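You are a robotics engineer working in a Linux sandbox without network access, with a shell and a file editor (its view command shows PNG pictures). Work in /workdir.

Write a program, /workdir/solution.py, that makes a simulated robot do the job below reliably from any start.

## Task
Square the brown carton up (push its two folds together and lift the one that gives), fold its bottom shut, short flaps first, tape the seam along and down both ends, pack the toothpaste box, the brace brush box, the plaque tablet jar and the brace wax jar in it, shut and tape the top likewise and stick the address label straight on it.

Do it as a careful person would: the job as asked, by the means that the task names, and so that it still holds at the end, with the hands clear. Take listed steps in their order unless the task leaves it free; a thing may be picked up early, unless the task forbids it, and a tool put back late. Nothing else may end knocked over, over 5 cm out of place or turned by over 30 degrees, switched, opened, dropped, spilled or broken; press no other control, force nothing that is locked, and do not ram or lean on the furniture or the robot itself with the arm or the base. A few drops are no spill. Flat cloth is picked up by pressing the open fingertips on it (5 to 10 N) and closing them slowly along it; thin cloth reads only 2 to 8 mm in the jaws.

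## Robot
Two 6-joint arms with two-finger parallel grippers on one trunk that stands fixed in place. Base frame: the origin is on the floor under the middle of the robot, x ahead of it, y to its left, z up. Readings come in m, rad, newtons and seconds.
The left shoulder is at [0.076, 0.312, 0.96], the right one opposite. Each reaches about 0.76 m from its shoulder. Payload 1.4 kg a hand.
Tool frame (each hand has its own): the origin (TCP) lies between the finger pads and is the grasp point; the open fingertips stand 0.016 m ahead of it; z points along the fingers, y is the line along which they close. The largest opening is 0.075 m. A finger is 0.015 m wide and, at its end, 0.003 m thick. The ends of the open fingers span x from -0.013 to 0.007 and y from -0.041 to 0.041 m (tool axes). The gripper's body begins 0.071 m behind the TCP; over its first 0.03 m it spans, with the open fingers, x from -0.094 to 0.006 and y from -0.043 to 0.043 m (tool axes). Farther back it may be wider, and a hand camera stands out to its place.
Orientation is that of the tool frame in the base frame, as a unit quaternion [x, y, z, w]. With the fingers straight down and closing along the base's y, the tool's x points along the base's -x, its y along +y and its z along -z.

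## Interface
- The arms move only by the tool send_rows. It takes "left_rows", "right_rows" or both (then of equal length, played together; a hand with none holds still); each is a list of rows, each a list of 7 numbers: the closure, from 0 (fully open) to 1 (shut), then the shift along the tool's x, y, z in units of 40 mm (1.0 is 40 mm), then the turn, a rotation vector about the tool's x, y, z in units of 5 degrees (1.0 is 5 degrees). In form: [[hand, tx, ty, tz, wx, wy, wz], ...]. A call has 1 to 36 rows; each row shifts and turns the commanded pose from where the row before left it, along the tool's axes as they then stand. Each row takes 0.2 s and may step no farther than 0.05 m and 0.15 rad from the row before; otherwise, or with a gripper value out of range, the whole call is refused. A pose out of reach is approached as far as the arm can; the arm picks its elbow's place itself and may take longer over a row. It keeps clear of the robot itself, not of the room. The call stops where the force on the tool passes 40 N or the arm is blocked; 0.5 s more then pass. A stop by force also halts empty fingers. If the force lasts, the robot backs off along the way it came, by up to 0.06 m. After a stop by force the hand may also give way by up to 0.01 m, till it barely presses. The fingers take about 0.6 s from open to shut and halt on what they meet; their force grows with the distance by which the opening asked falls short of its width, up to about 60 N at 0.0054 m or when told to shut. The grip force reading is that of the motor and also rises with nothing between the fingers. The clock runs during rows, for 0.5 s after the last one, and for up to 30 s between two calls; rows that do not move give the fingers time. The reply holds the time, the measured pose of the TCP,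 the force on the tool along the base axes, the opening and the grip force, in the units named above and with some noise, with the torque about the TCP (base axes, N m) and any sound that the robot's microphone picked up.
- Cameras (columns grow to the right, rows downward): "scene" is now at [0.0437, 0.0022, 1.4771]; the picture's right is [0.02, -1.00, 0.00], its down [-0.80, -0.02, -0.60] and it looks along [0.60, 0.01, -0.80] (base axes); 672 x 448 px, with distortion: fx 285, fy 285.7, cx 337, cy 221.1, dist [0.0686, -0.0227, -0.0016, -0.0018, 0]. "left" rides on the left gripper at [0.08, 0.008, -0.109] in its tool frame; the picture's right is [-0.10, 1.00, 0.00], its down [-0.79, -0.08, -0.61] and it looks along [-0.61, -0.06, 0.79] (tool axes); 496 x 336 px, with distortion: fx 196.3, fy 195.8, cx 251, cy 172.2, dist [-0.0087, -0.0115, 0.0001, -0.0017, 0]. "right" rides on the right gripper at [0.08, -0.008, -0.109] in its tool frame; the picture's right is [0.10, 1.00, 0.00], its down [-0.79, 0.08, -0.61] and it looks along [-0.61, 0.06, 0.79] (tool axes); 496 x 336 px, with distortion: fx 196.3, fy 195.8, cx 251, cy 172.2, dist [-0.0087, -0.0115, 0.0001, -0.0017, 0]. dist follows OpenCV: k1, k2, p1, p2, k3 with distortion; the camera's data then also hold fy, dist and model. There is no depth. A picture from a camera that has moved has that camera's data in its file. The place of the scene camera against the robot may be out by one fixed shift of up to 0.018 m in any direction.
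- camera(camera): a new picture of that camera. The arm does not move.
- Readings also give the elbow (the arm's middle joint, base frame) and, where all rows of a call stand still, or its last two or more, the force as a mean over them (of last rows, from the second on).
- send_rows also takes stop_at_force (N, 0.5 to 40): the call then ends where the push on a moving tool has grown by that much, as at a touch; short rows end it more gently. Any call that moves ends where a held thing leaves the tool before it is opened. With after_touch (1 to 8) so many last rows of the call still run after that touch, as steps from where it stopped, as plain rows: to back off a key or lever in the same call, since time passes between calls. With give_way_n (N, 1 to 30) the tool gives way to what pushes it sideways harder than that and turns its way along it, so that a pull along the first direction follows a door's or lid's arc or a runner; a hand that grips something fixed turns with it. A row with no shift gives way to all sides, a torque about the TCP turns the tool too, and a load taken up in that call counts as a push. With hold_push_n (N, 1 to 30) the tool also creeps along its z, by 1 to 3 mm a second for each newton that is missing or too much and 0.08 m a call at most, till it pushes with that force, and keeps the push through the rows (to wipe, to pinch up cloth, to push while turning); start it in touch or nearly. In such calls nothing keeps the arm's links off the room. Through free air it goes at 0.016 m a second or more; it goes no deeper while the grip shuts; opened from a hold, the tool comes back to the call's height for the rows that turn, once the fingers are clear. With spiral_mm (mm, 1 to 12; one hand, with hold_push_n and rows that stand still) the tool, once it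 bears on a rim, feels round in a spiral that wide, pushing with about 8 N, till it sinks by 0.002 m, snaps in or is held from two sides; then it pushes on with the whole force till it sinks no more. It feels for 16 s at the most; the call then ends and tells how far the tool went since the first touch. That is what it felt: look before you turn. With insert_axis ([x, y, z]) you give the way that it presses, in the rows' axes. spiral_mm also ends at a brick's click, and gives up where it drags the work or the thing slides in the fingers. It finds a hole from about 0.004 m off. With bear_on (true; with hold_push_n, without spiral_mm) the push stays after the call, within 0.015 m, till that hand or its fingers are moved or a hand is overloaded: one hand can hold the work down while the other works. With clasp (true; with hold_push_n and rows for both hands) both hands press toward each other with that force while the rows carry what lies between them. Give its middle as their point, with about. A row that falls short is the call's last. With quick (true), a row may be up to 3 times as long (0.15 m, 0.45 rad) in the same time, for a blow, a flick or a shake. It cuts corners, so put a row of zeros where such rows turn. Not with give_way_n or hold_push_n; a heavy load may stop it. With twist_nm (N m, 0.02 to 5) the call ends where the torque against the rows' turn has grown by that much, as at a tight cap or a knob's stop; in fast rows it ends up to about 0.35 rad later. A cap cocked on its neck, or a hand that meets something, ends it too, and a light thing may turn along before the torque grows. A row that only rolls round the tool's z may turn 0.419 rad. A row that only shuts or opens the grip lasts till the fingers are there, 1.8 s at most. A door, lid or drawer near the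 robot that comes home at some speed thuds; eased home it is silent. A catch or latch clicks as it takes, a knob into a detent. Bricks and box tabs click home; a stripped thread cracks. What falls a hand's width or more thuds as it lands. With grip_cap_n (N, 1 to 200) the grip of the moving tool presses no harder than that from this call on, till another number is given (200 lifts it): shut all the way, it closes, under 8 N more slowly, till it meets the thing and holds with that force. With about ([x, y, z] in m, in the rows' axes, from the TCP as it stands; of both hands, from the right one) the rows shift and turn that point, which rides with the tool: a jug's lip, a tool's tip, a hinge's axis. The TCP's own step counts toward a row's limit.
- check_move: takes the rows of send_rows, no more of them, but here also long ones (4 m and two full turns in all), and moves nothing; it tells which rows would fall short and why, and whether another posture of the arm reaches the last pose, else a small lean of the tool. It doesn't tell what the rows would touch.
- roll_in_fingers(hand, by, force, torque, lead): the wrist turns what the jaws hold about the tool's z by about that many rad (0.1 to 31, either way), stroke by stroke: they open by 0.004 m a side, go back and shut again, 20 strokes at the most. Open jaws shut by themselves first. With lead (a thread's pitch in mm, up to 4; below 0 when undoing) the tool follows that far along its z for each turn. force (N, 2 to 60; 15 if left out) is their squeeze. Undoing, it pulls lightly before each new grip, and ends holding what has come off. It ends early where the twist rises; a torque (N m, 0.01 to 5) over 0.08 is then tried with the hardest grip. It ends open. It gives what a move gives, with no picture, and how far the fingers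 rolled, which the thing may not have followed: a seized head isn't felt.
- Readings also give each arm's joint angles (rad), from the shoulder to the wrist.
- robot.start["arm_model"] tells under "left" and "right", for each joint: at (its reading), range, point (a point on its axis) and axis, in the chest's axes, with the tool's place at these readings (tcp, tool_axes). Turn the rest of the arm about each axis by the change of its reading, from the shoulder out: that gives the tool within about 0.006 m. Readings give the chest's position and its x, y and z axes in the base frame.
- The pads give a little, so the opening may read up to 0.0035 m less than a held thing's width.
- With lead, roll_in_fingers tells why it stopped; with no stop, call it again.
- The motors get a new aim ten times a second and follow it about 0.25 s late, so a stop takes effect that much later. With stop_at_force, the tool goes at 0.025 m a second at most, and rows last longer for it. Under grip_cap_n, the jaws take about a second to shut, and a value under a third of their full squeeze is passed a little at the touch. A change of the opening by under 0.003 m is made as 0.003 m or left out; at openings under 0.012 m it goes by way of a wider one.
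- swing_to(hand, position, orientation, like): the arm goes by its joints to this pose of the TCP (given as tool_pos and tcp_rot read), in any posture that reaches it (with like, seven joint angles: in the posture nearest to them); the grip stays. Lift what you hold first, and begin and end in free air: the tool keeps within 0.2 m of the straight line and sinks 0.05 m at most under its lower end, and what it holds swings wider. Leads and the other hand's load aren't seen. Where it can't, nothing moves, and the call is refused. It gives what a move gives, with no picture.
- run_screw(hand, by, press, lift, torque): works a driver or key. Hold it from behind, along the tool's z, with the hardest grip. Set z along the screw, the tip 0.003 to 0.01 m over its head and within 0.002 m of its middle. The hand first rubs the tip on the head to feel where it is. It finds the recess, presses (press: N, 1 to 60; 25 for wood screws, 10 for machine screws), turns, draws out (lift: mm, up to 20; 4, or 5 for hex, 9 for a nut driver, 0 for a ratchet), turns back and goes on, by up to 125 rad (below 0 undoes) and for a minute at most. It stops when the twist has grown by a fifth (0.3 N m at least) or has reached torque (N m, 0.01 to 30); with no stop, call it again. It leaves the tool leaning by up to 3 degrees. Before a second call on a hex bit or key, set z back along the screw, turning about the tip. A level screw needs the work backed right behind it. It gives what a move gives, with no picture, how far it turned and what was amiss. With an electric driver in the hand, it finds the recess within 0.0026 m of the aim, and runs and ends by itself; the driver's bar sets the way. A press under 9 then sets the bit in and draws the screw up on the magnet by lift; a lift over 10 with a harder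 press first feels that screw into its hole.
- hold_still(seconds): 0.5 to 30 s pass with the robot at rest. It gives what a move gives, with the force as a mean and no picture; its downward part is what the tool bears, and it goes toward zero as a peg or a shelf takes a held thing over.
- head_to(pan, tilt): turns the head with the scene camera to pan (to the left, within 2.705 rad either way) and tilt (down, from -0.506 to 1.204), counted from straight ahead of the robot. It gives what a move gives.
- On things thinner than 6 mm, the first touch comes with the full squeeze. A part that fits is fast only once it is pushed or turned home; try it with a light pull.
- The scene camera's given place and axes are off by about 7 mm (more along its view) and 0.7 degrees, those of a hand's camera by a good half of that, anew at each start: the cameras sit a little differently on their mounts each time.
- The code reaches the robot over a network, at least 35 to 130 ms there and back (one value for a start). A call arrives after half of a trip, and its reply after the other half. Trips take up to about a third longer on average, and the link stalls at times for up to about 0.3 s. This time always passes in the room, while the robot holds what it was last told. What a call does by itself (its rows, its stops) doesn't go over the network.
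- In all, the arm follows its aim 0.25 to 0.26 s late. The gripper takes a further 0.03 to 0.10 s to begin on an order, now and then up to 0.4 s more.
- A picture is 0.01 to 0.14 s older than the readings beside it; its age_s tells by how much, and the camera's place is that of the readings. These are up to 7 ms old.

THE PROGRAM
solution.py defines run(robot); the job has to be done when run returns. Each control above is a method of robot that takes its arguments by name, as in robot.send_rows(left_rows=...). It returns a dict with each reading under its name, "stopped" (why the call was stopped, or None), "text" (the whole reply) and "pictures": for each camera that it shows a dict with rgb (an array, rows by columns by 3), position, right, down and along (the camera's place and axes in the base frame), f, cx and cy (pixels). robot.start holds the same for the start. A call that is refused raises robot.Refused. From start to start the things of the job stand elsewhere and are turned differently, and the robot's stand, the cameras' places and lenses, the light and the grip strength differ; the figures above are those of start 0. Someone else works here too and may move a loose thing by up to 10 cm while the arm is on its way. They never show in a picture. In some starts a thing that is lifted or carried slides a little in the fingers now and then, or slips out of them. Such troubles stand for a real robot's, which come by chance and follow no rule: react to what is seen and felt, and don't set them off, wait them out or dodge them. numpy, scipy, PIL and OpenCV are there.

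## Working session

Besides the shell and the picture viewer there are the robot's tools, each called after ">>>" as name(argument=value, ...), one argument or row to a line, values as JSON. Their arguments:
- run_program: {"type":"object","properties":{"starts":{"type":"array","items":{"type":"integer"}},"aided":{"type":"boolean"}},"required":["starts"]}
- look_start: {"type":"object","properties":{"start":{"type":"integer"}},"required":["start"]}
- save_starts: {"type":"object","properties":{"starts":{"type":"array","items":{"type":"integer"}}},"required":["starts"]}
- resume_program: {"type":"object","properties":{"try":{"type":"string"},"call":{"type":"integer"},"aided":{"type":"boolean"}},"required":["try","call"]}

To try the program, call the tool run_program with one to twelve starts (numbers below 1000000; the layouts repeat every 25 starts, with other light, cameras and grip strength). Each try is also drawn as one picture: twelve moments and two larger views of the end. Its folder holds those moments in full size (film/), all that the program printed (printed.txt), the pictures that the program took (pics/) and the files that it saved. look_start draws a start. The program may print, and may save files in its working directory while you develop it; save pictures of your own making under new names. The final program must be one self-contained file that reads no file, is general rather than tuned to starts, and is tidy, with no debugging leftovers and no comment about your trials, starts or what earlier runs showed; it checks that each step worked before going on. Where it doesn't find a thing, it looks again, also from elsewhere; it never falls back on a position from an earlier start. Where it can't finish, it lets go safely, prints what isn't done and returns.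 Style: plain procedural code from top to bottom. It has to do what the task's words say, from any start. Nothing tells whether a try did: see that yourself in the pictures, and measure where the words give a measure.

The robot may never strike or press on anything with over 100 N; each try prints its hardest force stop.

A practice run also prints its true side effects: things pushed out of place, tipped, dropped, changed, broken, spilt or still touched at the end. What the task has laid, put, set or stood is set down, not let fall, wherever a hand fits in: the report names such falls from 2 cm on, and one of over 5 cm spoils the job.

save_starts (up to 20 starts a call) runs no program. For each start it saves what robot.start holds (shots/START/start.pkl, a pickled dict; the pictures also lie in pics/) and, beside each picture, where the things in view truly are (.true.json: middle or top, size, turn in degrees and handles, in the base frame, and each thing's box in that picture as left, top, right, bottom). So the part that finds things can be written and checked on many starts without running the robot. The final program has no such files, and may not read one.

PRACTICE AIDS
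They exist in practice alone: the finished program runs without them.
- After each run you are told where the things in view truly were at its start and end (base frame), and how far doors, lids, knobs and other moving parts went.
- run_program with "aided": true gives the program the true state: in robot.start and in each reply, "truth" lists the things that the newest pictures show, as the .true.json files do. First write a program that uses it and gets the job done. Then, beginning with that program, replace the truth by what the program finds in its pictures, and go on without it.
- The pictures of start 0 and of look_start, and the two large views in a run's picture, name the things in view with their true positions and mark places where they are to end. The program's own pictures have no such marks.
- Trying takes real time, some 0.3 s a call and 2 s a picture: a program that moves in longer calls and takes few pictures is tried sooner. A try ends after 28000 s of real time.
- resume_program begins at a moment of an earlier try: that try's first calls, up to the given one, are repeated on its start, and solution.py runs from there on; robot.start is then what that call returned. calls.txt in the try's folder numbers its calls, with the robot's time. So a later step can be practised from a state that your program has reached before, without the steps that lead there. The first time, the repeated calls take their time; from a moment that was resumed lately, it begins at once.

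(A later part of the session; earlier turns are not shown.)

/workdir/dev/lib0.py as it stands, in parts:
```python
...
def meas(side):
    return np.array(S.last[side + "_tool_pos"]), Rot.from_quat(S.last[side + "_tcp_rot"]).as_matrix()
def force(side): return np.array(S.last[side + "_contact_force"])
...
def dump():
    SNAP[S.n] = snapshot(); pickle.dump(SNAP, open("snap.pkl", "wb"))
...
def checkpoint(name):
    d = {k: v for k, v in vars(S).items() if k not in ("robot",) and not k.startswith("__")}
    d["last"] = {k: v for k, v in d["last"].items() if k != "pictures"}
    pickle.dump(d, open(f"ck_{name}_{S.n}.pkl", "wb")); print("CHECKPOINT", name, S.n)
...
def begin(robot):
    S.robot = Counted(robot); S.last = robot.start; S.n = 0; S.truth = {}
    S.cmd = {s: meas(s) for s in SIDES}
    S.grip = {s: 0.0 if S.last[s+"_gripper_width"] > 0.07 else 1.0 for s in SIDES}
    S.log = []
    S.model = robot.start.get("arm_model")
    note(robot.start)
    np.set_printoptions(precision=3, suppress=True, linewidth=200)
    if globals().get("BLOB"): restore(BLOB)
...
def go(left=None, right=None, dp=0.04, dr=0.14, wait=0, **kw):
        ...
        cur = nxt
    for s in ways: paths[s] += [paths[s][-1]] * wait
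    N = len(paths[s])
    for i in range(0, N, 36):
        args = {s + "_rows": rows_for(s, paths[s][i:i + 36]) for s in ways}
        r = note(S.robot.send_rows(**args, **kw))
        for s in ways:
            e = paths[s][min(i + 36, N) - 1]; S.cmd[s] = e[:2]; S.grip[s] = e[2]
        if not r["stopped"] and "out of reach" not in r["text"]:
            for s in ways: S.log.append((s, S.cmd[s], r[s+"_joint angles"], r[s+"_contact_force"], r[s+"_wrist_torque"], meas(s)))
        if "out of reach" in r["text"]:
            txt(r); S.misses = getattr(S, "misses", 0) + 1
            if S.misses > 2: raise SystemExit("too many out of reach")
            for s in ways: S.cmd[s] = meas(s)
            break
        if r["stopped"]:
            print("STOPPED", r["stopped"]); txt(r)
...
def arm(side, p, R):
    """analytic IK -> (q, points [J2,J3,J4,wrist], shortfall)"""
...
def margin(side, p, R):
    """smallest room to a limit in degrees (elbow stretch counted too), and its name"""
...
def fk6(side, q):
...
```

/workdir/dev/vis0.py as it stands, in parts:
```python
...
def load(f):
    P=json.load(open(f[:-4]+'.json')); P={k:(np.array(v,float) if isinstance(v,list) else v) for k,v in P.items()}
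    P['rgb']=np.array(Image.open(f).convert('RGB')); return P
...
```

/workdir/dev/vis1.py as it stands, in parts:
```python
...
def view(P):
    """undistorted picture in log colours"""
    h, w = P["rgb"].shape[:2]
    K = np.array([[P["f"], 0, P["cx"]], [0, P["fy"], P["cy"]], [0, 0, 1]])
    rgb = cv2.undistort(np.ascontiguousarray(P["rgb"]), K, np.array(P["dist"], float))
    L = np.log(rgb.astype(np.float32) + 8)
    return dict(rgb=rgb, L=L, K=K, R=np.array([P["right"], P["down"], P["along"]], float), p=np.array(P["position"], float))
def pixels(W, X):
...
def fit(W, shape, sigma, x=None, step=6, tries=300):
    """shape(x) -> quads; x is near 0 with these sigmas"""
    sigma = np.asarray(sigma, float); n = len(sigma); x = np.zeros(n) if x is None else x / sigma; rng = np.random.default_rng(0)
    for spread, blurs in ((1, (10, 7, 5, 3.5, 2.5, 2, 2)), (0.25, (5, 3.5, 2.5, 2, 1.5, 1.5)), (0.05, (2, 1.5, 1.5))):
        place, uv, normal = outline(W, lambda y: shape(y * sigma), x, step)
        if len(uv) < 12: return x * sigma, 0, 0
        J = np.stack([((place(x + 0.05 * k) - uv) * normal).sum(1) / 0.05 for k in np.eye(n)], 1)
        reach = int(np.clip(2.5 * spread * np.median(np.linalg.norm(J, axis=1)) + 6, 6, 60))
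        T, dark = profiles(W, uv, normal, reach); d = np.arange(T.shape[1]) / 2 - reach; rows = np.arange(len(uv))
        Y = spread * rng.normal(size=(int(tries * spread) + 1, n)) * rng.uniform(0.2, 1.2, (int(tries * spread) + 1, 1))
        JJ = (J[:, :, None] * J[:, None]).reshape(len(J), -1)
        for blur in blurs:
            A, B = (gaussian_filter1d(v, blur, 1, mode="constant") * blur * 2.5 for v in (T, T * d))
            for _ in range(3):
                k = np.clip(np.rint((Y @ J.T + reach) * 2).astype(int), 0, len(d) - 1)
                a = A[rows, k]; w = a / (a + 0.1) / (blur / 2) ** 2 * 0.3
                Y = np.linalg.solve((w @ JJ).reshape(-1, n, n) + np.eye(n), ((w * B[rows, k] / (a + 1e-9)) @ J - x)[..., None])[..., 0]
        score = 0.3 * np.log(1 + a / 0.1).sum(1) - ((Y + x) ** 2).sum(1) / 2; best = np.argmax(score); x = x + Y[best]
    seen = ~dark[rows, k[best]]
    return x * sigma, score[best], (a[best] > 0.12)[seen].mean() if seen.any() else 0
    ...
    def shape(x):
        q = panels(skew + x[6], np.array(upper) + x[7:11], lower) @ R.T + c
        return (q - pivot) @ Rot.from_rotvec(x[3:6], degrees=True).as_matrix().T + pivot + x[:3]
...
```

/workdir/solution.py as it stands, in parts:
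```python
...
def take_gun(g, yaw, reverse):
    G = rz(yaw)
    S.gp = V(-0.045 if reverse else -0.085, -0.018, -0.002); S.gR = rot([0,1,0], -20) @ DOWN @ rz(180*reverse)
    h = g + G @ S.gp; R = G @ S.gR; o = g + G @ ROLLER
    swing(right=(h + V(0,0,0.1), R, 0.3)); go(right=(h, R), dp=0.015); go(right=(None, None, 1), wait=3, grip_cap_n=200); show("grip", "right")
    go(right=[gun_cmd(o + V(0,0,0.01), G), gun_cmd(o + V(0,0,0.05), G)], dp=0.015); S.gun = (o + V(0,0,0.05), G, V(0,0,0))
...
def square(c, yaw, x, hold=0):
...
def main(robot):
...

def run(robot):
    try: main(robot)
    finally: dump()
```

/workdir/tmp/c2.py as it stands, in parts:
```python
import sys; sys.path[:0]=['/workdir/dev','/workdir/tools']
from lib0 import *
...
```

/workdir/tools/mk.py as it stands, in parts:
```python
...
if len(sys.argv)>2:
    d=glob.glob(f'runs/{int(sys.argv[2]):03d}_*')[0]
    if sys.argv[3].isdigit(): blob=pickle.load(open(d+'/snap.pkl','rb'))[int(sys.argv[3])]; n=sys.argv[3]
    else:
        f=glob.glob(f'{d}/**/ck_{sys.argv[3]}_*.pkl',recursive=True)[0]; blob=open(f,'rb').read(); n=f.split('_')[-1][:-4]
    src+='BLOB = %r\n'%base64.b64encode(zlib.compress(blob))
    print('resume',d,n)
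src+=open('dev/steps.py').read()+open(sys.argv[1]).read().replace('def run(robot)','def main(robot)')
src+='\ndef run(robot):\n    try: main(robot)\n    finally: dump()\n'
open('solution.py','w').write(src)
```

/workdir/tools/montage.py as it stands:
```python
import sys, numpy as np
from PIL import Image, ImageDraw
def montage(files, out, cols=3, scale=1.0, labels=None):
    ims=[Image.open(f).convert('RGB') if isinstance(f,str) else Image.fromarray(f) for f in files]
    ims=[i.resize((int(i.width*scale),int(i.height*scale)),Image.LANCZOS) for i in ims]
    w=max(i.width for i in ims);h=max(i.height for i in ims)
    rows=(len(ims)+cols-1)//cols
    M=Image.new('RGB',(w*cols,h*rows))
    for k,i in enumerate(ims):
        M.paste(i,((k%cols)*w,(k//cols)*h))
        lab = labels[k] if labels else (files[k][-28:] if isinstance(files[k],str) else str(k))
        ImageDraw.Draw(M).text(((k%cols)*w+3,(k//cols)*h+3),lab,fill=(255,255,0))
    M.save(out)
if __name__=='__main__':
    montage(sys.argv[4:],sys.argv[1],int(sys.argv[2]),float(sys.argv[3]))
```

```bash
cd /workdir && cat > dev/core.py <<'E'
"""Square up a flat carton, tape its bottom, pack it, tape its top and label it.

Poses are (position, rotation matrix) in a calibrated frame in which the table top is level.
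The carton's own axes are v (across the seam), u (along the seam) and w (toward the flaps being worked).
"""
from types import SimpleNamespace

import cv2
import numpy as np
from scipy.linalg import block_diag
from scipy.ndimage import gaussian_filter1d, maximum_filter1d, uniform_filter1d
from scipy.spatial.transform import Rotation

S = SimpleNamespace()
SIDES = ("left", "right")
TABLE = 0.74
JAWS = 0.075
TIP = 0.016


class Trouble(Exception):
    """A step did not work out."""


def require(condition, what):
    if not condition:
        raise Trouble(what)


# ---------------------------------------------------------------- geometry

def V(*values):
    return np.array(values, float)


X, Y, Z = np.eye(3)
DOWN = np.diag([-1.0, 1.0, -1.0])


def size(v):
    return float(np.linalg.norm(v))


def unit(v):
    return np.asarray(v, float) / size(v)


def sin(degrees):
    return np.sin(np.radians(degrees))


def cos(degrees):
    return np.cos(np.radians(degrees))


def heading(v):
    return float(np.degrees(np.arctan2(v[1], v[0])))


def wrap(degrees, period=360):
    return (degrees + period / 2) % period - period / 2


def rot(axis, degrees):
    K = np.array([[0, -axis[2], axis[1]], [axis[2], 0, -axis[0]], [-axis[1], axis[0], 0]])
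    return np.eye(3) + sin(degrees) * K + (1 - cos(degrees)) * K @ K


def rz(degrees):
    return rot(Z, degrees)


def turned(vector):
    return Rotation.from_rotvec(vector, degrees=True).as_matrix()


def turn_of(R):
    return Rotation.from_matrix(R).as_rotvec(degrees=True)


def lean(azimuth, tilt, roll=0):
    """Fingers down, then tilted to point toward the azimuth, then rolled about themselves."""
    return rz(azimuth) @ rot(Y, -tilt) @ DOWN @ rz(roll)


def on_table(p, height=0.0):
    return V(p[0], p[1], TABLE + height)


def between(a, b, share):
    return a[0] + share * (b[0] - a[0]), a[1] @ turned(share * turn_of(a[1].T @ b[1]))


# ---------------------------------------------------------------- the arms' kinematics

LIMITS = np.array([[-148, 173], [-88, 118], [24, 175], [-88, 88], [2, 178], [-118, 118]])
STIFFNESS = np.radians([80, 80, 80, 10, 10, 10])
MIRROR = {"left": -1, "right": 1}
UPPER_ARM, FOREARM, ELBOW_KINK = 0.264, 0.2523, 13.76


def joints(side, p, R):
    """Joint angles in degrees that put the TCP at this pose."""
    s = MIRROR[side]
    wrist = p - 0.1663 * R[:, 2] - 0.044 * R[:, 0] - V(0.06, -0.3 * s, 0.96)
    azimuth = heading(wrist)
    ahead, normal = rz(azimuth).T[:2]
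    pitch = wrap(heading([R[:, 2] @ ahead, -R[2, 2]]) - 65) + 65
    below = np.cross(normal, ahead * cos(pitch) - Z * sin(pitch))
    a, b = wrist @ ahead - 0.02 - 0.074 * cos(pitch), wrist[2] + 0.074 * sin(pitch)
    bend = np.degrees(np.arccos(np.clip((a * a + b * b - UPPER_ARM ** 2 - FOREARM ** 2) / (2 * UPPER_ARM * FOREARM), -1, 1)))
    shoulder = heading([b, a]) - heading([UPPER_ARM + FOREARM * cos(bend), FOREARM * sin(bend)])
    elbow = bend + ELBOW_KINK
    return V(s * azimuth, shoulder, elbow, pitch + 90 - shoulder - elbow,
             90 - s * np.degrees(np.arcsin(np.clip(R[:, 2] @ normal, -1, 1))),
             s * heading([R[:, 0] @ below, R[:, 0] @ np.cross(R[:, 2], below)]))


def links(side, q):
    """TCP position, TCP rotation, and a point on and the direction of each joint's axis."""
    s = MIRROR[side]
    A1 = rz(s * q[0])
    A2 = A1 @ rot(Y, q[1])
    A3 = A2 @ rot(Y, q[2] - 90)
    A4 = A3 @ rot(Y, q[3])
    A5 = A4 @ rz(s * (90 - q[4]))
    R = A5 @ rot(X, s * q[5]) @ rot(Y, 90)
    points = np.cumsum([V(0.06, -0.3 * s, 0.96), A1 @ V(0.02, 0, 0), A2 @ V(0, 0, UPPER_ARM),
                        A3 @ V(0.245, 0, 0.06), A4 @ V(0.074, 0, 0), np.zeros(3)], axis=0)
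    axes = np.array([s * Z, A1[:, 1], A1[:, 1], A1[:, 1], -s * A4[:, 2], s * A5[:, 0]])
    return points[-1] + R @ V(0.044, 0, 0.1663), R, points, axes


def bent(side, p, R, change):
    """The pose after the joints have turned by a further small change."""
    q = joints(side, p, R)
    (a, A), (b, B) = links(side, q)[:2], links(side, q + change)[:2]
    return p + b - a, B @ A.T @ R


# The calibration vector: shift and turn of the scene camera, then for each arm its joint offsets,
# the shift of its foot, and shift and turn of its camera. What is known of the thing in view follows.
FIRST = {"left": 6, "right": 21}
DOUBT = np.r_[[0.012] * 3, [0.6] * 3, np.tile(np.r_[0.8, 1.2, 1.2, [2.5] * 3, [0.005] * 3, [0.0025] * 3, [0.3] * 3], 2)]
N = len(DOUBT)


def true_pose(side, p, R, x=None):
    x = (S.x if x is None else x)[FIRST[side]:]
    p, R = bent(side, p, R, x[:6])
    return p + x[6:9], R


def motor_pose(side, p, R):
    x = S.x[FIRST[side]:]
    return bent(side, p - x[6:9], R, -x[:6])


def room(side, p, R):
    """Degrees left to the nearest joint limit, with nearness to the robot's trunk counted likewise."""
    p, R = motor_pose(side, p, R)
    q = joints(side, p, R)
    camera, forearm = p + R @ V(0.088, 0, -0.118), links(side, q)[2][3]
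    trunk = min(max(camera[0] - 0.18, camera[2] - 0.88), max(forearm[0] - 0.21, forearm[2] - 0.92),
                max(forearm[0] - 0.17, forearm[2] - 0.96))
    return min((q - LIMITS[:, 0]).min(), (LIMITS[:, 1] - q).min(), 500 * trunk)


def loaded(side, p, R, *loads):
    """The aim at which the soft arm stands at (p, R) while it exerts the (force, point) loads."""
    points, axes = links(side, joints(side, p, R))[2:]
    torque = sum(np.cross(axes, point - points) @ force for force, point in loads)
    return bent(side, p, R, torque / STIFFNESS)


def at(side, point, R, force=None, gap=None):
    """A way point with the fingertips at a point, pushing with a force, and the jaws this far apart."""
    p = point - R[:, 2] * TIP
    if force is not None:
        p, R = loaded(side, p, R, (V(*force), point))
    return p, R, gap


# ---------------------------------------------------------------- moving

REST = {side: (V(0.24, -0.46 * s, 1.0), rz(-35 * s) @ DOWN) for side, s in MIRROR.items()}


def read_pose(side):
    return V(*S.reply[side + "_tool_pos"]), Rotation.from_quat(S.reply[side + "_tcp_rot"]).as_matrix()


def pose(side):
    return true_pose(side, *read_pose(side))


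def aim(side):
    return true_pose(side, *S.aim[side])


def tips(side):
    p, R = pose(side)
    return p + R[:, 2] * TIP


def opening(side):
    return S.reply[side + "_gripper_width"]


def play(paths, **options):
    """Send equally long paths of (position, rotation, gap) for one or both hands."""
    for first in range(0, max(map(len, paths.values())), 36):
        rows, ends = {}, {}
        for side, path in paths.items():
            p, R = S.aim[side]
            rows[side + "_rows"] = []
            for q, Q, gap in path[first:first + 36]:
                q, Q = motor_pose(side, q, Q)
                row = [1 - gap / JAWS, *(R.T @ (q - p) / 0.04), *(turn_of(R.T @ Q) / 5)]
                rows[side + "_rows"].append([float(value) for value in row])
                p, R = q, Q
            ends[side] = (p, R), gap
        try:
            S.reply = S.robot.send_rows(**rows, **options)
        except S.robot.Refused as reason:
            raise Trouble(f"a move was refused ({reason})")
        short = S.reply["stopped"] or ("out of reach" in S.reply["text"] and "out of reach")
        for side, (end, gap) in ends.items():
            S.aim[side], S.gap[side] = read_pose(side) if short else end, gap
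        S.heard += " ".join(line for line in S.reply["text"].splitlines() if "heard" in line)
        require(not short, f"a move was cut short ({short})")


def travel(ways, leg, wait, options):
    """Lead the hands through their way points together; leg says how one way point leads to the next."""
    ways = {side: way if isinstance(way, list) else [way] for side, way in ways.items() if way is not None}
    now = {side: (*aim(side), S.gap[side]) for side in ways}
    paths = {side: [] for side in ways}
    for i in range(max(map(len, ways.values()))):
        legs = {}
        for side, way in ways.items():
            goal = (*way[min(i, len(way) - 1)], None)
            goal = tuple(old if new is None else new for old, new in zip(now[side], goal))
            legs[side], now[side] = leg(side, now[side], goal), goal
        count = max(int(steps) + 1 for steps, _ in legs.values())
        for side, (_, place) in legs.items():
            paths[side] += [(*place(k / count), now[side][2]) for k in range(1, count + 1)]
    play({side: path + path[-1:] * wait for side, path in paths.items()}, **options)


def go(left=None, right=None, step=0.04, turn=7.0, wait=0, **options):
    """Straight lines, by at most step metres and turn degrees a row."""
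    def leg(side, a, b):
        return max(size(b[0] - a[0]) / step, size(turn_of(a[1].T @ b[1])) / turn), lambda f: between(a, b, f)
    travel({"left": left, "right": right}, leg, wait, options)


def swing(left=None, right=None, wait=0, **options):
    """Straight lines in joint space, for long ways through free air."""
    def leg(side, a, b):
        q, r = joints(side, *a[:2]), joints(side, *b[:2])
        way = [links(side, q + f * (r - q))[:2] for f in np.linspace(0, 1, 9)]
        steps = max(max(size(n[0] - m[0]) / 0.043, size(turn_of(m[1].T @ n[1])) / 7.5) for m, n in zip(way, way[1:]))
        return 8 * steps, lambda f: b[:2] if f == 1 else links(side, q + f * (r - q))[:2]
    travel({"left": left, "right": right}, leg, wait, options)


def grip(side, gap, cap=None, wait=4):
    go(**{side: (None, None, gap)}, wait=wait, **({} if cap is None else {"grip_cap_n": cap}))


def rest(*sides):
    """Straight up out of the work, then out of the scene camera's view."""
    ways = {}
    for side in sides or SIDES:
        p, R = aim(side)
        if size(p - REST[side][0]) > 0.02:
            high = [V(p[0], p[1], z) for z in np.arange(p[2], 0.985, 0.02) if room(side, V(p[0], p[1], z), R) > 0]
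            ways[side] = [(high[-1] if high else p, R), REST[side]]
    if ways:
        swing(**ways)


# ---------------------------------------------------------------- seeing

def camera_pose(name, picture, x):
    p, R = V(*picture["position"]), np.array([picture["right"], picture["down"], picture["along"]], float).T
    if name == "scene":
        return p + x[:3], turned(x[3:6]) @ R
    offset, mount = S.mount[name]
    R = R @ mount.T
    p, R = true_pose(name, p - R @ offset, R, x)
    x = x[FIRST[name]:]
    return p + R @ (offset + x[9:12]), R @ turned(x[12:15]) @ mount


def develop(name, picture):
    """The undistorted picture with its camera's calibrated pose. Its log colours make shading additive."""
    K = np.array([[picture["f"], 0, picture["cx"]], [0, picture["fy"], picture["cy"]], [0, 0, 1]])
    rgb = cv2.undistort(np.ascontiguousarray(picture["rgb"]), K, np.array(picture["dist"], float))
    p, R = camera_pose(name, picture, S.x)
    return SimpleNamespace(name=name, picture=picture, rgb=rgb, log=np.log(rgb.astype(np.float32) + 8), K=K, p=p, R=R)


def look(name):
    return develop(name, S.robot.camera(camera=name)["pictures"][name])


def pixels(view, points, camera=None):
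    p, R = camera or (view.p, view.R)
    q = (points - p) @ R @ view.K.T
    return q[..., :2] / np.maximum(q[..., 2:], 1e-3)


def on_plane(view, uv, z):
    """Where the rays through these pixels meet the level plane at z."""
    rays = np.insert(np.asarray(uv, float), 2, 1, axis=-1) @ np.linalg.inv(view.K).T @ view.R.T
    return view.p + rays * (z - view.p[2]) / np.minimum(rays[..., 2:], -1e-3)


def hidden(eye, points, quads):
    origin, a, b = quads[:, 0], quads[:, 1] - quads[:, 0], quads[:, 3] - quads[:, 0]
    normal, rays = np.cross(a, b), points - eye
    t = ((origin - eye) * normal).sum(1) / (rays @ normal.T + 1e-12)
    hit = eye + t[..., None] * rays[:, None] - origin
    s, r = (hit * a).sum(2) / (a * a).sum(1), (hit * b).sum(2) / (b * b).sum(1)
    before = (t > 0) & ((1 - t) * np.linalg.norm(rays, axis=1)[:, None] > 0.004)
    return (before & (abs(s - 0.5) < 0.52) & (abs(r - 0.5) < 0.52)).any(1)


def outline(view, shape, z, spacing):
    """Samples on the visible edges: a function giving their pixels for any z, and their normals."""
    def camera(z):
        return view.p + z[:3], turned(z[3:6]) @ view.R

    def edges(z):
        quads = shape(z[6:])
        return quads.reshape(-1, 3), np.roll(quads, -1, 1).reshape(-1, 3)

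    def place(z, ahead=0.0):
        a, b = edges(z)
        return pixels(view, a[i] + (f + ahead) * (b - a)[i], camera(z))

    (a, b), (eye, R) = edges(z), camera(z)
    counts = np.linalg.norm(a - b, axis=1) * view.K[0, 0] / np.linalg.norm((a + b) / 2 - eye, axis=1) / spacing
    counts = np.clip(counts, 1, 40).astype(int)
    i, f = np.repeat(np.arange(len(a)), counts), np.concatenate([(np.arange(k) + 0.5) / k for k in counts])[:, None]
    points, uv = a[i] + f * (b - a)[i], place(z)
    keep = ~hidden(eye, points, shape(z[6:])) & ((points - eye) @ R[:, 2] > 0.03)
    keep &= (uv > 2).all(1) & (uv < V(*view.log.shape[1::-1]) - 3).all(1)
    i, f, uv = i[keep], f[keep], uv[keep]
    keep = ~np.triu(np.linalg.norm(uv[:, None] - uv, axis=2) < 0.6 * spacing, 1).any(0)
    i, f = i[keep], f[keep]
    along = place(z, 0.01) - place(z)
    return place, along[:, ::-1] * [1, -1] / np.linalg.norm(along, axis=1)[:, None]


def edge_strength(view, uv, normal, reach, brown):
    """Edge strength at each half pixel along each sample's normal, and where a gripper hides it."""
    across, along = np.arange(-reach - 6, reach + 6.1, 0.5), np.arange(-4, 5)
    grid = uv[:, None, None] + across[:, None, None] * normal[:, None, None] + along[:, None] * (normal[:, ::-1] * [1, -1])[:, None, None]
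    colour = cv2.remap(view.log, grid.reshape(len(uv), -1, 2).astype(np.float32), None, cv2.INTER_LINEAR, borderValue=(2, 2, 2))
    colour = colour.reshape(len(uv), len(across), len(along), 3).mean(2)
    light, warmth = colour.mean(2), colour[..., 0] - colour[..., 2]
    both = np.stack([light, 2 * warmth], 2)
    steps = 2 * (gaussian_filter1d(both, 2, 1, order=1) - gaussian_filter1d(both, 5, 1, order=1))
    lines = 3.5 * gaussian_filter1d(both, 2.2, 1, order=2)
    e = np.sqrt((steps ** 2 + lines ** 2).sum(2))
    e = e / (e + 1.5 * uniform_filter1d(np.minimum(e, 0.03), 41, 1) + 0.004)
    e = e ** 3 * (e >= maximum_filter1d(e, 7, 1))
    dark = maximum_filter1d((warmth < 0.2) & (light < 4.4), 11, 1) & brown
    if brown:
        e = np.where(dark, 0.012, e * maximum_filter1d((warmth > 0.25) & (warmth < 1.0), 15, 1))
    return e[:, 12:-12], dark[:, 12:-12]


def fit(view, shape, mean, covariance, brown=True):
    """Match a shape's edges to a picture.

    The unknowns z are a shift and a turn of the camera followed by the shape's parameters. Many guesses
    drawn from their prior climb to the nearest edges together and the best one is refined.
    """
    root, n = np.linalg.cholesky(covariance), len(mean)
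    y, random = np.zeros(n), np.random.default_rng(0)
    for spread, blurs in ((1, (10, 7, 5, 3.5, 2.5, 2, 2)), (0.25, (5, 3.5, 2.5, 2, 1.5)), (0.05, (2, 1.5, 1.5))):
        z = mean + root @ y
        place, normal = outline(view, shape, z, 3.5 if view.name == "scene" else 6)
        if len(normal) < 15:
            return SimpleNamespace(z=mean, covariance=covariance, score=0, share=0, count=0)
        uv = place(z)
        J = np.stack([((place(z + 0.05 * column) - uv) * normal).sum(1) / 0.05 for column in root.T], 1)
        JJ = (J[:, :, None] * J[:, None]).reshape(len(J), -1)
        reach = int(min(2.5 * spread * np.median(np.linalg.norm(J, axis=1)) + 6, 60))
        strength, dark = edge_strength(view, uv, normal, reach, brown)
        offsets, rows = np.arange(strength.shape[1]) / 2 - reach, np.arange(len(uv))
        count = int(300 * spread)
        guesses = spread * random.normal(size=(count, n)) * random.uniform(0.2, 1.2, (count, 1))
        for blur in blurs:
            mass, moment = (2.5 * blur * gaussian_filter1d(t, blur, 1, mode="constant") for t in (strength, strength * offsets))
            for _ in range(3):
                k = np.clip(np.rint(2 * (guesses @ J.T + reach)).astype(int), 0, len(offsets) - 1)
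                near = mass[rows, k]
                weight = 1.2 * near / (near + 0.1) / blur ** 2
                information = (weight @ JJ).reshape(-1, n, n) + np.eye(n)
                pull = (weight * moment[rows, k] / (near + 1e-9)) @ J - y
                guesses = np.linalg.solve(information, pull[..., None])[..., 0]
        scores = 0.3 * np.log(1 + near / 0.1).sum(1) - ((guesses + y) ** 2).sum(1) / 2
        best = np.argmax(scores)
        y = y + guesses[best]
    seen = ~dark[rows, k[best]]
    hits = int((near[best] > 0.12)[seen].sum())
    return SimpleNamespace(z=mean + root @ y, covariance=root @ np.linalg.solve(information[best], root.T),
                           score=scores[best], share=hits / max(seen.sum(), 1), count=hits)


def follow(doubt):
    """Begin to estimate a new thing whose parameters are zero within these doubts."""
    S.x = np.r_[S.x[:N], np.zeros(len(doubt))]
    S.P = block_diag(S.P[:N, :N], np.diag(np.square(doubt)))


def sight(view, shape, brown=True):
    """Fit the followed thing in a view. The result's x and P are what the estimate would become (a Kalman step)."""
    view.p, view.R = camera_pose(view.name, view.picture, S.x)
    H = block_diag(np.zeros((6, N)), np.eye(len(S.x) - N))
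    for k in range(N):
        p, R = camera_pose(view.name, view.picture, S.x + 0.1 * DOUBT[k] * (np.arange(len(S.x)) == k))
        H[:6, k] = np.r_[p - view.p, turn_of(R @ view.R.T)] / (0.1 * DOUBT[k])
    noise = np.r_[[0.001] * 3, [0.05] * 3] if view.name == "scene" else np.r_[[0.0015] * 3, [0.4] * 3]
    prior = H @ S.P @ H.T + np.diag(np.r_[noise, np.full(len(S.x) - N, 1e-5)] ** 2)
    mean = np.r_[np.zeros(6), S.x[N:]]
    result = fit(view, shape, mean, prior, brown)
    gain = np.linalg.solve(prior, H @ S.P).T
    result.x, result.P = S.x + gain @ (result.z - mean), S.P - gain @ (prior - result.covariance) @ gain.T
    return result


def believe(result):
    S.x, S.P = result.x, (result.P + result.P.T) / 2


def begin(robot):
    S.robot, S.reply, S.heard = robot, robot.start, ""
    S.x, S.P = np.zeros(N), np.diag(DOUBT ** 2)
    S.aim = {side: read_pose(side) for side in SIDES}
    S.gap = {side: JAWS for side in SIDES}
    S.mount = {}
    for side in SIDES:
        (p, R), picture = S.aim[side], robot.start["pictures"][side]
        axes = Rotation.from_matrix(np.array([picture["right"], picture["down"], picture["along"]], float).T).as_matrix()
        S.mount[side] = R.T @ (V(*picture["position"]) - p), R.T @ axes


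# ---------------------------------------------------------------- the carton's shape

WIDTH, LENGTH, BOARD = 0.14, 0.2, 0.0035
HINGE = (0.0505, 0.0467)
FLAP = (0.0705, 0.072)


def panels(skew, upper, lower):
    """Middle planes of walls and flaps in the carton's axes. upper: angles of the far, left, near and right flap."""
    a, b = WIDTH / 2 * V(sin(skew), cos(skew), 0), LENGTH / 2 * Y
    corners, quads = [a - b, a + b, b - a, -a - b], []
    for i in range(4):
        edge = unit(corners[(i + 1) % 4] - corners[i])
        inward, half = V(-edge[1], edge[0], 0), HINGE[i % 2] * Z
        p, q = corners[i] - inward * BOARD / 2, corners[(i + 1) % 4] - inward * BOARD / 2
        quads.append([p - half, q - half, q + half, p + half])
        p, q = p + 0.002 * edge, q - 0.002 * edge
        for sign, angle in ((1, upper[i]), (-1, lower)):
            flap = FLAP[i % 2] * (sign * Z * cos(angle) + inward * sin(angle))
            quads.append([p + sign * half, q + sign * half, q + sign * half + flap, p + sign * half + flap])
    return np.array(quads)


def changed(box, t):
    """The carton with its place, yaw, skew and flap angles changed by t."""
    return SimpleNamespace(c=box.c + V(t[0], t[1], 0), yaw=box.yaw + t[2], skew=box.skew + t[3],
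                           upper=box.upper + t[4:8], lower=box.lower, lying=box.lying)


def carton_quads(box):
    """box.c is the middle of the face that it rests on."""
    quads = panels(box.skew, box.upper, box.lower)
    if box.lying:
        quads = (quads - quads[6].mean(0)) @ rot(Y, -90).T + Z * BOARD / 2
    else:
        quads = quads + Z * (HINGE[0] + (BOARD / 2 if box.lower else FLAP[0]))
    return quads @ rz(box.yaw).T + box.c


def carton(c, yaw, skew, upper=(0, 0, 0, 0), lower=0, lying=False):
    return SimpleNamespace(c=on_table(c), yaw=yaw, skew=skew, upper=V(*upper), lower=lower, lying=lying)


def shape_of(box):
    return lambda t: carton_quads(changed(box, t))
E
cat > dev/dbg.py <<'E'

# ================================================================ development harness
import pickle, base64, zlib, time, copy
np.set_printoptions(precision=3, suppress=True, linewidth=200)
SNAP = {}; TRUTH = {}; PICS = []
def snapshot():
    return pickle.dumps({k: v for k, v in vars(S).items() if k not in ("robot", "reply", "view")})
class Counted:
    def __init__(s, r): s._r = r; s.Refused = r.Refused; s.start = r.start
    def __getattr__(s, k):
        f = getattr(s._r, k)
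        def g(**kw):
            SNAP[S.n] = snapshot(); S.n += 1
            r = f(**kw)
            if r.get("truth"):
                S.seen = r["truth"]
                for t in r["truth"]: TRUTH[t["name"]] = t
            if k == "camera":
                P = dict(r["pictures"][kw["camera"]]); P["rgb"] = cv2.imencode(".png", P["rgb"])[1]
                PICS.append(dict(n=S.n, name=kw["camera"], P=P, truth=r.get("truth"), S=SNAP[S.n - 1]))
            if k == "send_rows" and (r["stopped"] or "out of reach" in r["text"]):
                print(f"[{S.n}] STOP", " / ".join(l for l in r["text"].split("\n") if not l.startswith(("left_", "right_", "chest", "head", "t:")))[:400])
            return r
        return g
def mm(v): return np.rint(1000 * np.asarray(v)).astype(int)
def force(side): return V(*S.reply[side + "_contact_force"])
def say(*a): print(f"[{S.n}]", *a)
def flaps():
    tr = {t["name"][13:]: t for t in getattr(S, "seen", []) if t["name"].startswith("brown carton")}
    out = " ".join(f"{''.join(w[0] for w in k.split()).upper()}={t['now']:.0f}" for k, t in sorted(tr.items()) if "now" in t and abs(t["now"]) >= 1.5 and k not in ("back wall", "right wall") and not ("bottom" in k and t["now"] > 89.4 and getattr(S, "round", 0) == 1))
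    if "" in tr: out += f" |{mm(tr['']['centre'])} {tr['']['yaw']:.0f} {tr['']['tilt']}"
    return out
def tr(*a):
    if "truth" not in S.robot.start: return say(*a)
    S.robot.camera(camera="scene"); say(*a, np.rint(force("left")).astype(int), np.rint(force("right")).astype(int), flaps())
def mark(name): say("MARK", name)
def run(robot):
    begin(robot); S.n = 0; S.robot = Counted(robot)
    if BLOB:
        for k, v in pickle.loads(zlib.decompress(base64.b64decode(BLOB))).items(): setattr(S, k, v)
    try: main()
    finally:
        SNAP[S.n] = snapshot(); pickle.dump(SNAP, open("snap.pkl", "wb")); pickle.dump(PICS, open("pics.pkl", "wb"))
E
cat > tools/mk2.py <<'E'
import sys,glob,base64,zlib,os,pickle,re
# mk2.py exp.py [run call [start]]
os.chdir('/workdir')
src=open('dev/core.py').read()+(open('dev/job.py').read() if os.path.exists('dev/job.py') else '')
src=src.replace('\ndef run(robot):','\ndef final_run(robot):')
blob=None
if len(sys.argv)>2:
    d=glob.glob(f'runs/{int(sys.argv[2]):03d}_*')[0]
    blob=base64.b64encode(zlib.compress(pickle.load(open(d+'/snap.pkl','rb'))[int(sys.argv[3])])); print('resume',d,sys.argv[3])
src+='BLOB = %r\n'%blob+open('dev/dbg.py').read()+open(sys.argv[1]).read()
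compile(src,'s','exec'); open('solution.py','w').write(src)
E
cat > dev/o.py <<'E'
"""offline: core + job + helpers"""
import sys,os,glob,pickle,time
sys.path[:0]=['/workdir/dev','/workdir/tools']
BLOB=None
exec(open('/workdir/dev/core.py').read()+(open('/workdir/dev/job.py').read() if os.path.exists('/workdir/dev/job.py') else '')+open('/workdir/dev/dbg.py').read())
from montage import montage
S.x=np.zeros(N); S.P=np.diag(DOUBT**2); S.n=0
def rundir(n): return glob.glob(f'/workdir/runs/{int(n):03d}_*')[0]
def pics(n):
    D=pickle.load(open(rundir(n)+'/pics.pkl','rb'))
    for d in D: d['P']['rgb']=cv2.imdecode(d['P']['rgb'],1); d['T']={t['name']:t for t in d['truth'] or []}
    return D
def state(d):
    for k,v in pickle.loads(d['S']).items(): setattr(S,k,v)
def draw(view,shape,z,im=None,col=(0,255,255),zoom=2):
    im=cv2.resize(view.rgb,None,fx=zoom,fy=zoom,interpolation=cv2.INTER_CUBIC) if im is None else im
    place,_=outline(view,shape,z,8/zoom)
    for u in place(z): cv2.circle(im,tuple(np.rint(((u+0.5)*zoom-0.5)*16).astype(int)),14,col,-1,cv2.LINE_AA,4)
    return im
E
cat > tmp/t.py <<'E'
exec(open('/workdir/dev/o.py').read())
import lib0
rng=np.random.default_rng(0)
for _ in range(5):
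    side=rng.choice(SIDES); R=lean(rng.uniform(-40,40),rng.uniform(0,60),rng.uniform(-90,90)); p=V(0.4,rng.uniform(-.1,.1),0.85)
    q=joints(side,p,R); a,A,pts,ax=links(side,q); b=lib0.fk6(side,np.radians(q))
    print(np.abs(q-np.degrees(lib0.arm(side,p,R)[0])).max(),size(a-p),size(turn_of(A.T@R)),np.abs(ax-b[3]).max(),np.abs(pts-b[2]).max(),room(side,p,R),lib0.margin(side,p,R))
# calibration views
for side,s in MIRROR.items():
    for az,tl,ro in ((-30*s,15,0),(40*s,35,0),(70*s,40,80*s),(0,35,-70*s),(20*s,40,70*s),(50*s,35,-70*s)):
        R=lean(az,tl,ro); out=[]
        for c in (V(0.37,-0.08,0.74),V(0.45,-0.06,0.74),V(0.53,0.02,0.74)):
            cam=c-0.33*unit(R@V(-0.2,0,1)); p=cam-R@V(0.08,0,-0.109); out.append((round(room(side,p,R)),mm(p)))
        print(side,az,tl,ro,out)
E
python3 tmp/t.py
```

```text
0.0024462390423742875 0.014262713934911696 1.0136897108145617e-14 2.185751579730777e-16 2.220446049250313e-16 -10.24 (np.float64(-24.2026786050129), 'J3')
0.0024462390423805047 6.01343261632545e-05 1.2310527454239611e-14 1.6653345369377348e-16 5.551115123125783e-17 42.51076190100081 (np.float64(42.51076190100081), 'body')
0.0024462390423991565 6.013432616310413e-05 1.180783499954555e-14 1.736891880321778e-16 2.7755575615628914e-17 31.083478546181865 (np.float64(31.08592478522426), 'J4')
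0.00244623904237784 6.013432616316938e-05 3.9966964570275604e-14 1.1102230246251565e-16 5.551115123125783e-17 33.29335062208227 (np.float64(33.29335062208228), 'J6')
0.0024462390423636293 6.0134326163040645e-05 1.2182130618900847e-14 1.6566609195578508e-16 0.0 24.086595324064405 (np.float64(24.08659532406441), 'J6')
left 30 15 0 [(-14, array([ 335, -100,  951])), (-10, array([415, -80, 951])), (-10, array([495,   0, 951]))]
left -40 35 0 [(45, array([285,  -9, 925])), (45, array([365,  11, 925])), (61, array([445,  91, 925]))]
left -70 40 -80 [(51, array([338,  53, 906])), (58, array([418,  73, 906])), (46, array([498, 153, 906]))]
left 0 35 70 [(28, array([251, -94, 919])), (35, array([331, -74, 919])), (48, array([411,   6, 919]))]
left -20 40 -70 [(10, array([249, -21, 908])), (24, array([329,  -1, 908])), (41, array([409,  79, 908]))]
left -50 35 70 [(48, array([283,   2, 919])), (46, array([363,  22, 919])), (30, array([443, 102, 919]))]
right -30 15 0 [(20, array([335, -60, 951])), (12, array([415, -40, 951])), (-10, array([495,  40, 951]))]
right 40 35 0 [(36, array([ 285, -151,  925])), (45, array([ 365, -131,  925])), (60, array([445, -51, 925]))]
right 70 40 80 [(50, array([ 338, -213,  906])), (50, array([ 418, -193,  906])), (49, array([ 498, -113,  906]))]
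right 0 35 -70 [(46, array([251, -66, 919])), (51, array([331, -46, 919])), (42, array([411,  34, 919]))]
right 20 40 70 [(18, array([ 249, -139,  908])), (29, array([ 329, -119,  908])), (37, array([409, -39, 908]))]
right 50 35 -70 [(26, array([ 283, -162,  919])), (31, array([ 363, -142,  919])), (35, array([443, -62, 919]))]
```

```bash
cd /workdir && cat > dev/e1.py <<'E'
def main():
    rest(); S.robot.head_to(pan=0.0, tilt=1.05); look("scene")
    t = TRUTH["brown carton"]; c = V(*t["centre"]) + rz(t["yaw"] + 90) @ V(0, -0.07, 0)
    for side, s in MIRROR.items():
        for az, tl, ro in ((40, 35, 0), (70, 40, 80), (50, 35, -70)):
            R = lean(az * s, tl, ro * s); cam = c - 0.33 * unit(R @ V(-0.2, 0, 1))
            swing(**{side: (cam - R @ V(0.08, 0, -0.109), R)}, wait=1); look(side)
        rest(side)
E
python3 tools/mk2.py dev/e1.py
```

```text
(no output)
```

>>> run_program(
  starts=[0,2,3,4,6,7,8,9,12,17,19,15],
  aided=true,
)

```text
start 0: the program ran to its end; ended at 37 s after 17 calls; force stops 0; side effects: none; picture: runs/063_start0/film.png
truly, at the start (base frame, m): brown carton middle [0.487, 0.011, 0.742], turned -85.0 degrees; toothpaste box middle [0.608, 0.24, 0.759], turned -90.0 degrees; brown carton inside top [0.443, 0.007, 0.813], turned -85.0 degrees; brace brush box middle [0.525, 0.24, 0.755], turned -90.0 degrees; plaque tablet jar middle [0.43, 0.28, 0.764], turned -90.0 degrees; brace wax jar middle [0.43, 0.202, 0.76], turned -90.0 degrees; address label middle [0.503, -0.472, 0.815], turned -88.0 degrees; brown carton back bottom flap middle [0.414, -0.136, 0.751], turned to 0.0 degrees (shut 90.0, open 0.0); brown carton front bottom flap middle [0.401, 0.003, 0.742], turned to 0.0 degrees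 (shut 90.0, open 0.0); brown carton left bottom flap middle [0.402, 0.034, 0.748], turned to 0.0 degrees (shut 90.0, open 0.0); folded teal t-shirt middle [0.494, 0.482, 0.792], turned -90.0 degrees; folded teal t-shirt middle [0.495, 0.483, 0.771], turned -89.0 degrees; brown carton back wall middle [0.5, -0.128, 0.751], turned to 178.0 degrees (shut 90.0, open 0.0); folded teal t-shirt middle [0.499, 0.476, 0.75], turned -91.0 degrees; brown carton left wall middle [0.485, 0.041, 0.748], turned to 2.0 degrees (shut 90.0, open 0.0); brown carton back top flap middle [0.586, -0.121, 0.751], turned to 0.0 degrees (shut 90.0, open 0.0)
truly, at the end (base frame, m): brown carton middle [0.487, 0.011, 0.742], turned -85.0 degrees; toothpaste box middle [0.608, 0.24, 0.759], turned -90.0 degrees; brown carton inside top [0.443, 0.007, 0.813], turned -85.0 degrees; brace brush box middle [0.525, 0.24, 0.755], turned -90.0 degrees; plaque tablet jar middle [0.43, 0.28, 0.764], turned -90.0 degrees; brace wax jar middle [0.43, 0.202, 0.76], turned -90.0 degrees; address label middle [0.503, -0.472, 0.815], turned -88.0 degrees; folded teal t-shirt middle [0.494, 0.482, 0.792], turned -90.0 degrees; folded teal t-shirt middle [0.495, 0.483, 0.771], turned -89.0 degrees; folded teal t-shirt middle [0.499, 0.476, 0.75], turned -91.0 degrees; label feeder middle [0.535, -0.471, 0.777], turned -88.0 degrees; red tape gun middle [0.508, -0.292, 0.769], turned -3.0 degrees; brown carton right bottom flap middle [0.42, -0.166, 0.744], turned to -0.0 degrees (shut 90.0, open 0.0); white goods tray middle [0.51, 0.24, 0.745], turned -90.0 degrees; brown carton back bottom flap middle [0.414, -0.136, 0.751], turned to 0.0 degrees (shut 90.0, open 0.0)
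truly, parts that move: brown carton back bottom flap turns from 90 (shut) to 0 (open) degrees: 0 at the start, 0 to 0 on the way, 0 at the end; brown carton front bottom flap turns from 90 (shut) to 0 (open) degrees: 0 at the start, 0 to 0 on the way, 0 at the end; brown carton left bottom flap turns from 90 (shut) to 0 (open) degrees: 0 at the start, 0 to 0 on the way, 0 at the end; brown carton back wall turns from 90 (shut) to 0 (open) degrees: 178 at the start, 178 to 178 on the way, 178 at the end; brown carton left wall turns from 90 (shut) to 0 (open) degrees: 2 at the start, 2 to 2 on the way, 2 at the end; brown carton back top flap turns from 90 (shut) to 0 (open) degrees: 0 at the start, 0 to 0 on the way, 0 at the end; brown carton left top flap turns from 90 (shut) to 0 (open) degrees: 0 at the start, 0 to 0 on the way, 0 at the end; brown carton front top flap turns from 90 (shut) to 0 (open) degrees: 0 at the start, 0 to 0 on the way, 0 at the end

start 2: the program ran to its end; ended at 37 s after 17 calls; force stops 0; side effects: none; picture: runs/063_start2/film.png
truly, at the start (base frame, m): brown carton middle [0.43, -0.012, 0.742], turned -77.0 degrees; toothpaste box middle [0.558, 0.24, 0.759], turned -90.0 degrees; brown carton inside top [0.387, -0.022, 0.813], turned -77.0 degrees; brace brush box middle [0.475, 0.24, 0.755], turned -90.0 degrees; plaque tablet jar middle [0.38, 0.28, 0.764], turned -90.0 degrees; brace wax jar middle [0.38, 0.202, 0.76], turned -90.0 degrees; address label middle [0.426, -0.485, 0.815], turned -94.0 degrees; brown carton back bottom flap middle [0.377, -0.167, 0.751], turned to 0.0 degrees (shut 90.0, open 0.0); brown carton front bottom flap middle [0.346, -0.031, 0.742], turned to 0.0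 degrees (shut 90.0, open 0.0); brown carton left bottom flap middle [0.343, -0.001, 0.748], turned to 0.0 degrees (shut 90.0, open 0.0); brown carton back wall middle [0.461, -0.148, 0.751], turned to 178.0 degrees (shut 90.0, open 0.0); brown carton left wall middle [0.424, 0.017, 0.748], turned to 2.0 degrees (shut 90.0, open 0.0); folded teal t-shirt middle [0.444, 0.482, 0.792], turned -90.0 degrees; folded teal t-shirt middle [0.445, 0.483, 0.771], turned -89.0 degrees; brown carton back top flap middle [0.545, -0.129, 0.751], turned to 0.0 degrees (shut 90.0, open 0.0); brown carton front top flap middle [0.514, 0.007, 0.742], turned to 0.0 degrees (shut 90.0, open 0.0)
truly, at the end (base frame, m): brown carton middle [0.43, -0.012, 0.742], turned -77.0 degrees; toothpaste box middle [0.558, 0.24, 0.759], turned -90.0 degrees; brown carton inside top [0.387, -0.022, 0.813], turned -77.0 degrees; brace brush box middle [0.475, 0.24, 0.755], turned -90.0 degrees; plaque tablet jar middle [0.38, 0.28, 0.764], turned -90.0 degrees; brace wax jar middle [0.38, 0.202, 0.76], turned -90.0 degrees; address label middle [0.426, -0.485, 0.815], turned -94.0 degrees; folded teal t-shirt middle [0.444, 0.482, 0.792], turned -90.0 degrees; folded teal t-shirt middle [0.445, 0.483, 0.771], turned -89.0 degrees; label feeder middle [0.457, -0.487, 0.777], turned -94.0 degrees; folded teal t-shirt middle [0.449, 0.476, 0.75], turned -91.0 degrees; red tape gun middle [0.443, -0.328, 0.769], turned 3.0 degrees; brown carton right bottom flap middle [0.387, -0.196, 0.744], turned to -0.0 degrees (shut 90.0, open 0.0); white goods tray middle [0.46, 0.24, 0.745], turned -90.0 degrees; brown carton back bottom flap middle [0.377, -0.167, 0.751], turned to 0.0 degrees (shut 90.0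, open 0.0)
truly, parts that move: brown carton back bottom flap turns from 90 (shut) to 0 (open) degrees: 0 at the start, 0 to 0 on the way, 0 at the end; brown carton front bottom flap turns from 90 (shut) to 0 (open) degrees: 0 at the start, 0 to 0 on the way, 0 at the end; brown carton left bottom flap turns from 90 (shut) to 0 (open) degrees: 0 at the start, 0 to 0 on the way, 0 at the end; brown carton back wall turns from 90 (shut) to 0 (open) degrees: 178 at the start, 178 to 178 on the way, 178 at the end; brown carton left wall turns from 90 (shut) to 0 (open) degrees: 2 at the start, 2 to 2 on the way, 2 at the end; brown carton back top flap turns from 90 (shut) to 0 (open) degrees: 0 at the start, 0 to 0 on the way, 0 at the end; brown carton front top flap turns from 90 (shut) to 0 (open) degrees: 0 at the start, 0 to 0 on the way, 0 at the end; brown carton left top flap turns from 90 (shut) to 0 (open) degrees: 0 at the start, 0 to 0 on the way, 0 at the end

start 3: the program ran to its end; ended at 37 s after 17 calls; force stops 0; side effects: none; picture: runs/063_start3/film.png
truly, at the start (base frame, m): brown carton middle [0.452, 0.008, 0.742], turned -101.0 degrees; toothpaste box middle [0.608, 0.24, 0.759], turned -90.0 degrees; brown carton inside top [0.408, 0.017, 0.813], turned -101.0 degrees; brace brush box middle [0.525, 0.24, 0.755], turned -90.0 degrees; plaque tablet jar middle [0.43, 0.28, 0.764], turned -90.0 degrees; brace wax jar middle [0.43, 0.202, 0.76], turned -90.0 degrees; address label middle [0.483, -0.469, 0.815], turned -89.0 degrees; brown carton back bottom flap middle [0.341, -0.113, 0.751], turned to 0.0 degrees (shut 90.0, open 0.0); brown carton front bottom flap middle [0.367, 0.024, 0.742], turned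 to 0.0 degrees (shut 90.0, open 0.0); brown carton back wall middle [0.426, -0.129, 0.751], turned to 178.0 degrees (shut 90.0, open 0.0); brown carton left bottom flap middle [0.377, 0.053, 0.748], turned to 0.0 degrees (shut 90.0, open 0.0); folded teal t-shirt middle [0.494, 0.482, 0.792], turned -90.0 degrees; folded teal t-shirt middle [0.495, 0.483, 0.771], turned -89.0 degrees; folded teal t-shirt middle [0.499, 0.476, 0.75], turned -91.0 degrees; brown carton left wall middle [0.458, 0.038, 0.748], turned to 2.0 degrees (shut 90.0, open 0.0); brown carton back top flap middle [0.51, -0.146, 0.751], turned to 0.0 degrees (shut 90.0, open 0.0)
truly, at the end (base frame, m): toothpaste box middle [0.608, 0.24, 0.759], turned -90.0 degrees; brown carton inside top [0.408, 0.017, 0.813], turned -101.0 degrees; brace brush box middle [0.525, 0.24, 0.755], turned -90.0 degrees; plaque tablet jar middle [0.43, 0.28, 0.764], turned -90.0 degrees; brace wax jar middle [0.43, 0.202, 0.76], turned -90.0 degrees; address label middle [0.483, -0.469, 0.815], turned -89.0 degrees; folded teal t-shirt middle [0.494, 0.482, 0.792], turned -90.0 degrees; folded teal t-shirt middle [0.495, 0.483, 0.771], turned -89.0 degrees; folded teal t-shirt middle [0.499, 0.476, 0.75], turned -91.0 degrees; label feeder middle [0.515, -0.468, 0.777], turned -89.0 degrees; red tape gun middle [0.505, -0.318, 0.769], turned -3.0 degrees; brown carton right bottom flap middle [0.339, -0.143, 0.744], turned to -0.0 degrees (shut 90.0, open 0.0); brown carton right wall middle [0.42, -0.159, 0.744], turned to 2.0 degrees (shut 90.0, open 0.0); white goods tray middle [0.51, 0.24, 0.745], turned -90.0 degrees; brown carton back bottom flap middle [0.341, -0.113, 0.751], turned to 0.0 degrees (shut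 90.0, open 0.0); brown carton back wall middle [0.426, -0.129, 0.751], turned to 178.0 degrees (shut 90.0, open 0.0)
truly, parts that move: brown carton back bottom flap turns from 90 (shut) to 0 (open) degrees: 0 at the start, 0 to 0 on the way, 0 at the end; brown carton front bottom flap turns from 90 (shut) to 0 (open) degrees: 0 at the start, 0 to 0 on the way, 0 at the end; brown carton back wall turns from 90 (shut) to 0 (open) degrees: 178 at the start, 178 to 178 on the way, 178 at the end; brown carton left bottom flap turns from 90 (shut) to 0 (open) degrees: 0 at the start, 0 to 0 on the way, 0 at the end; brown carton left wall turns from 90 (shut) to 0 (open) degrees: 2 at the start, 2 to 2 on the way, 2 at the end; brown carton back top flap turns from 90 (shut) to 0 (open) degrees: 0 at the start, 0 to 0 on the way, 0 at the end; brown carton left top flap turns from 90 (shut) to 0 (open) degrees: 0 at the start, 0 to 0 on the way, 0 at the end; brown carton front top flap turns from 90 (shut) to 0 (open) degrees: 0 at the start, 0 to 0 on the way, 0 at the end

start 4: the program crashed; ended at 5 s after 3 calls; force stops 0; side effects: none; picture: runs/063_start4/film.png
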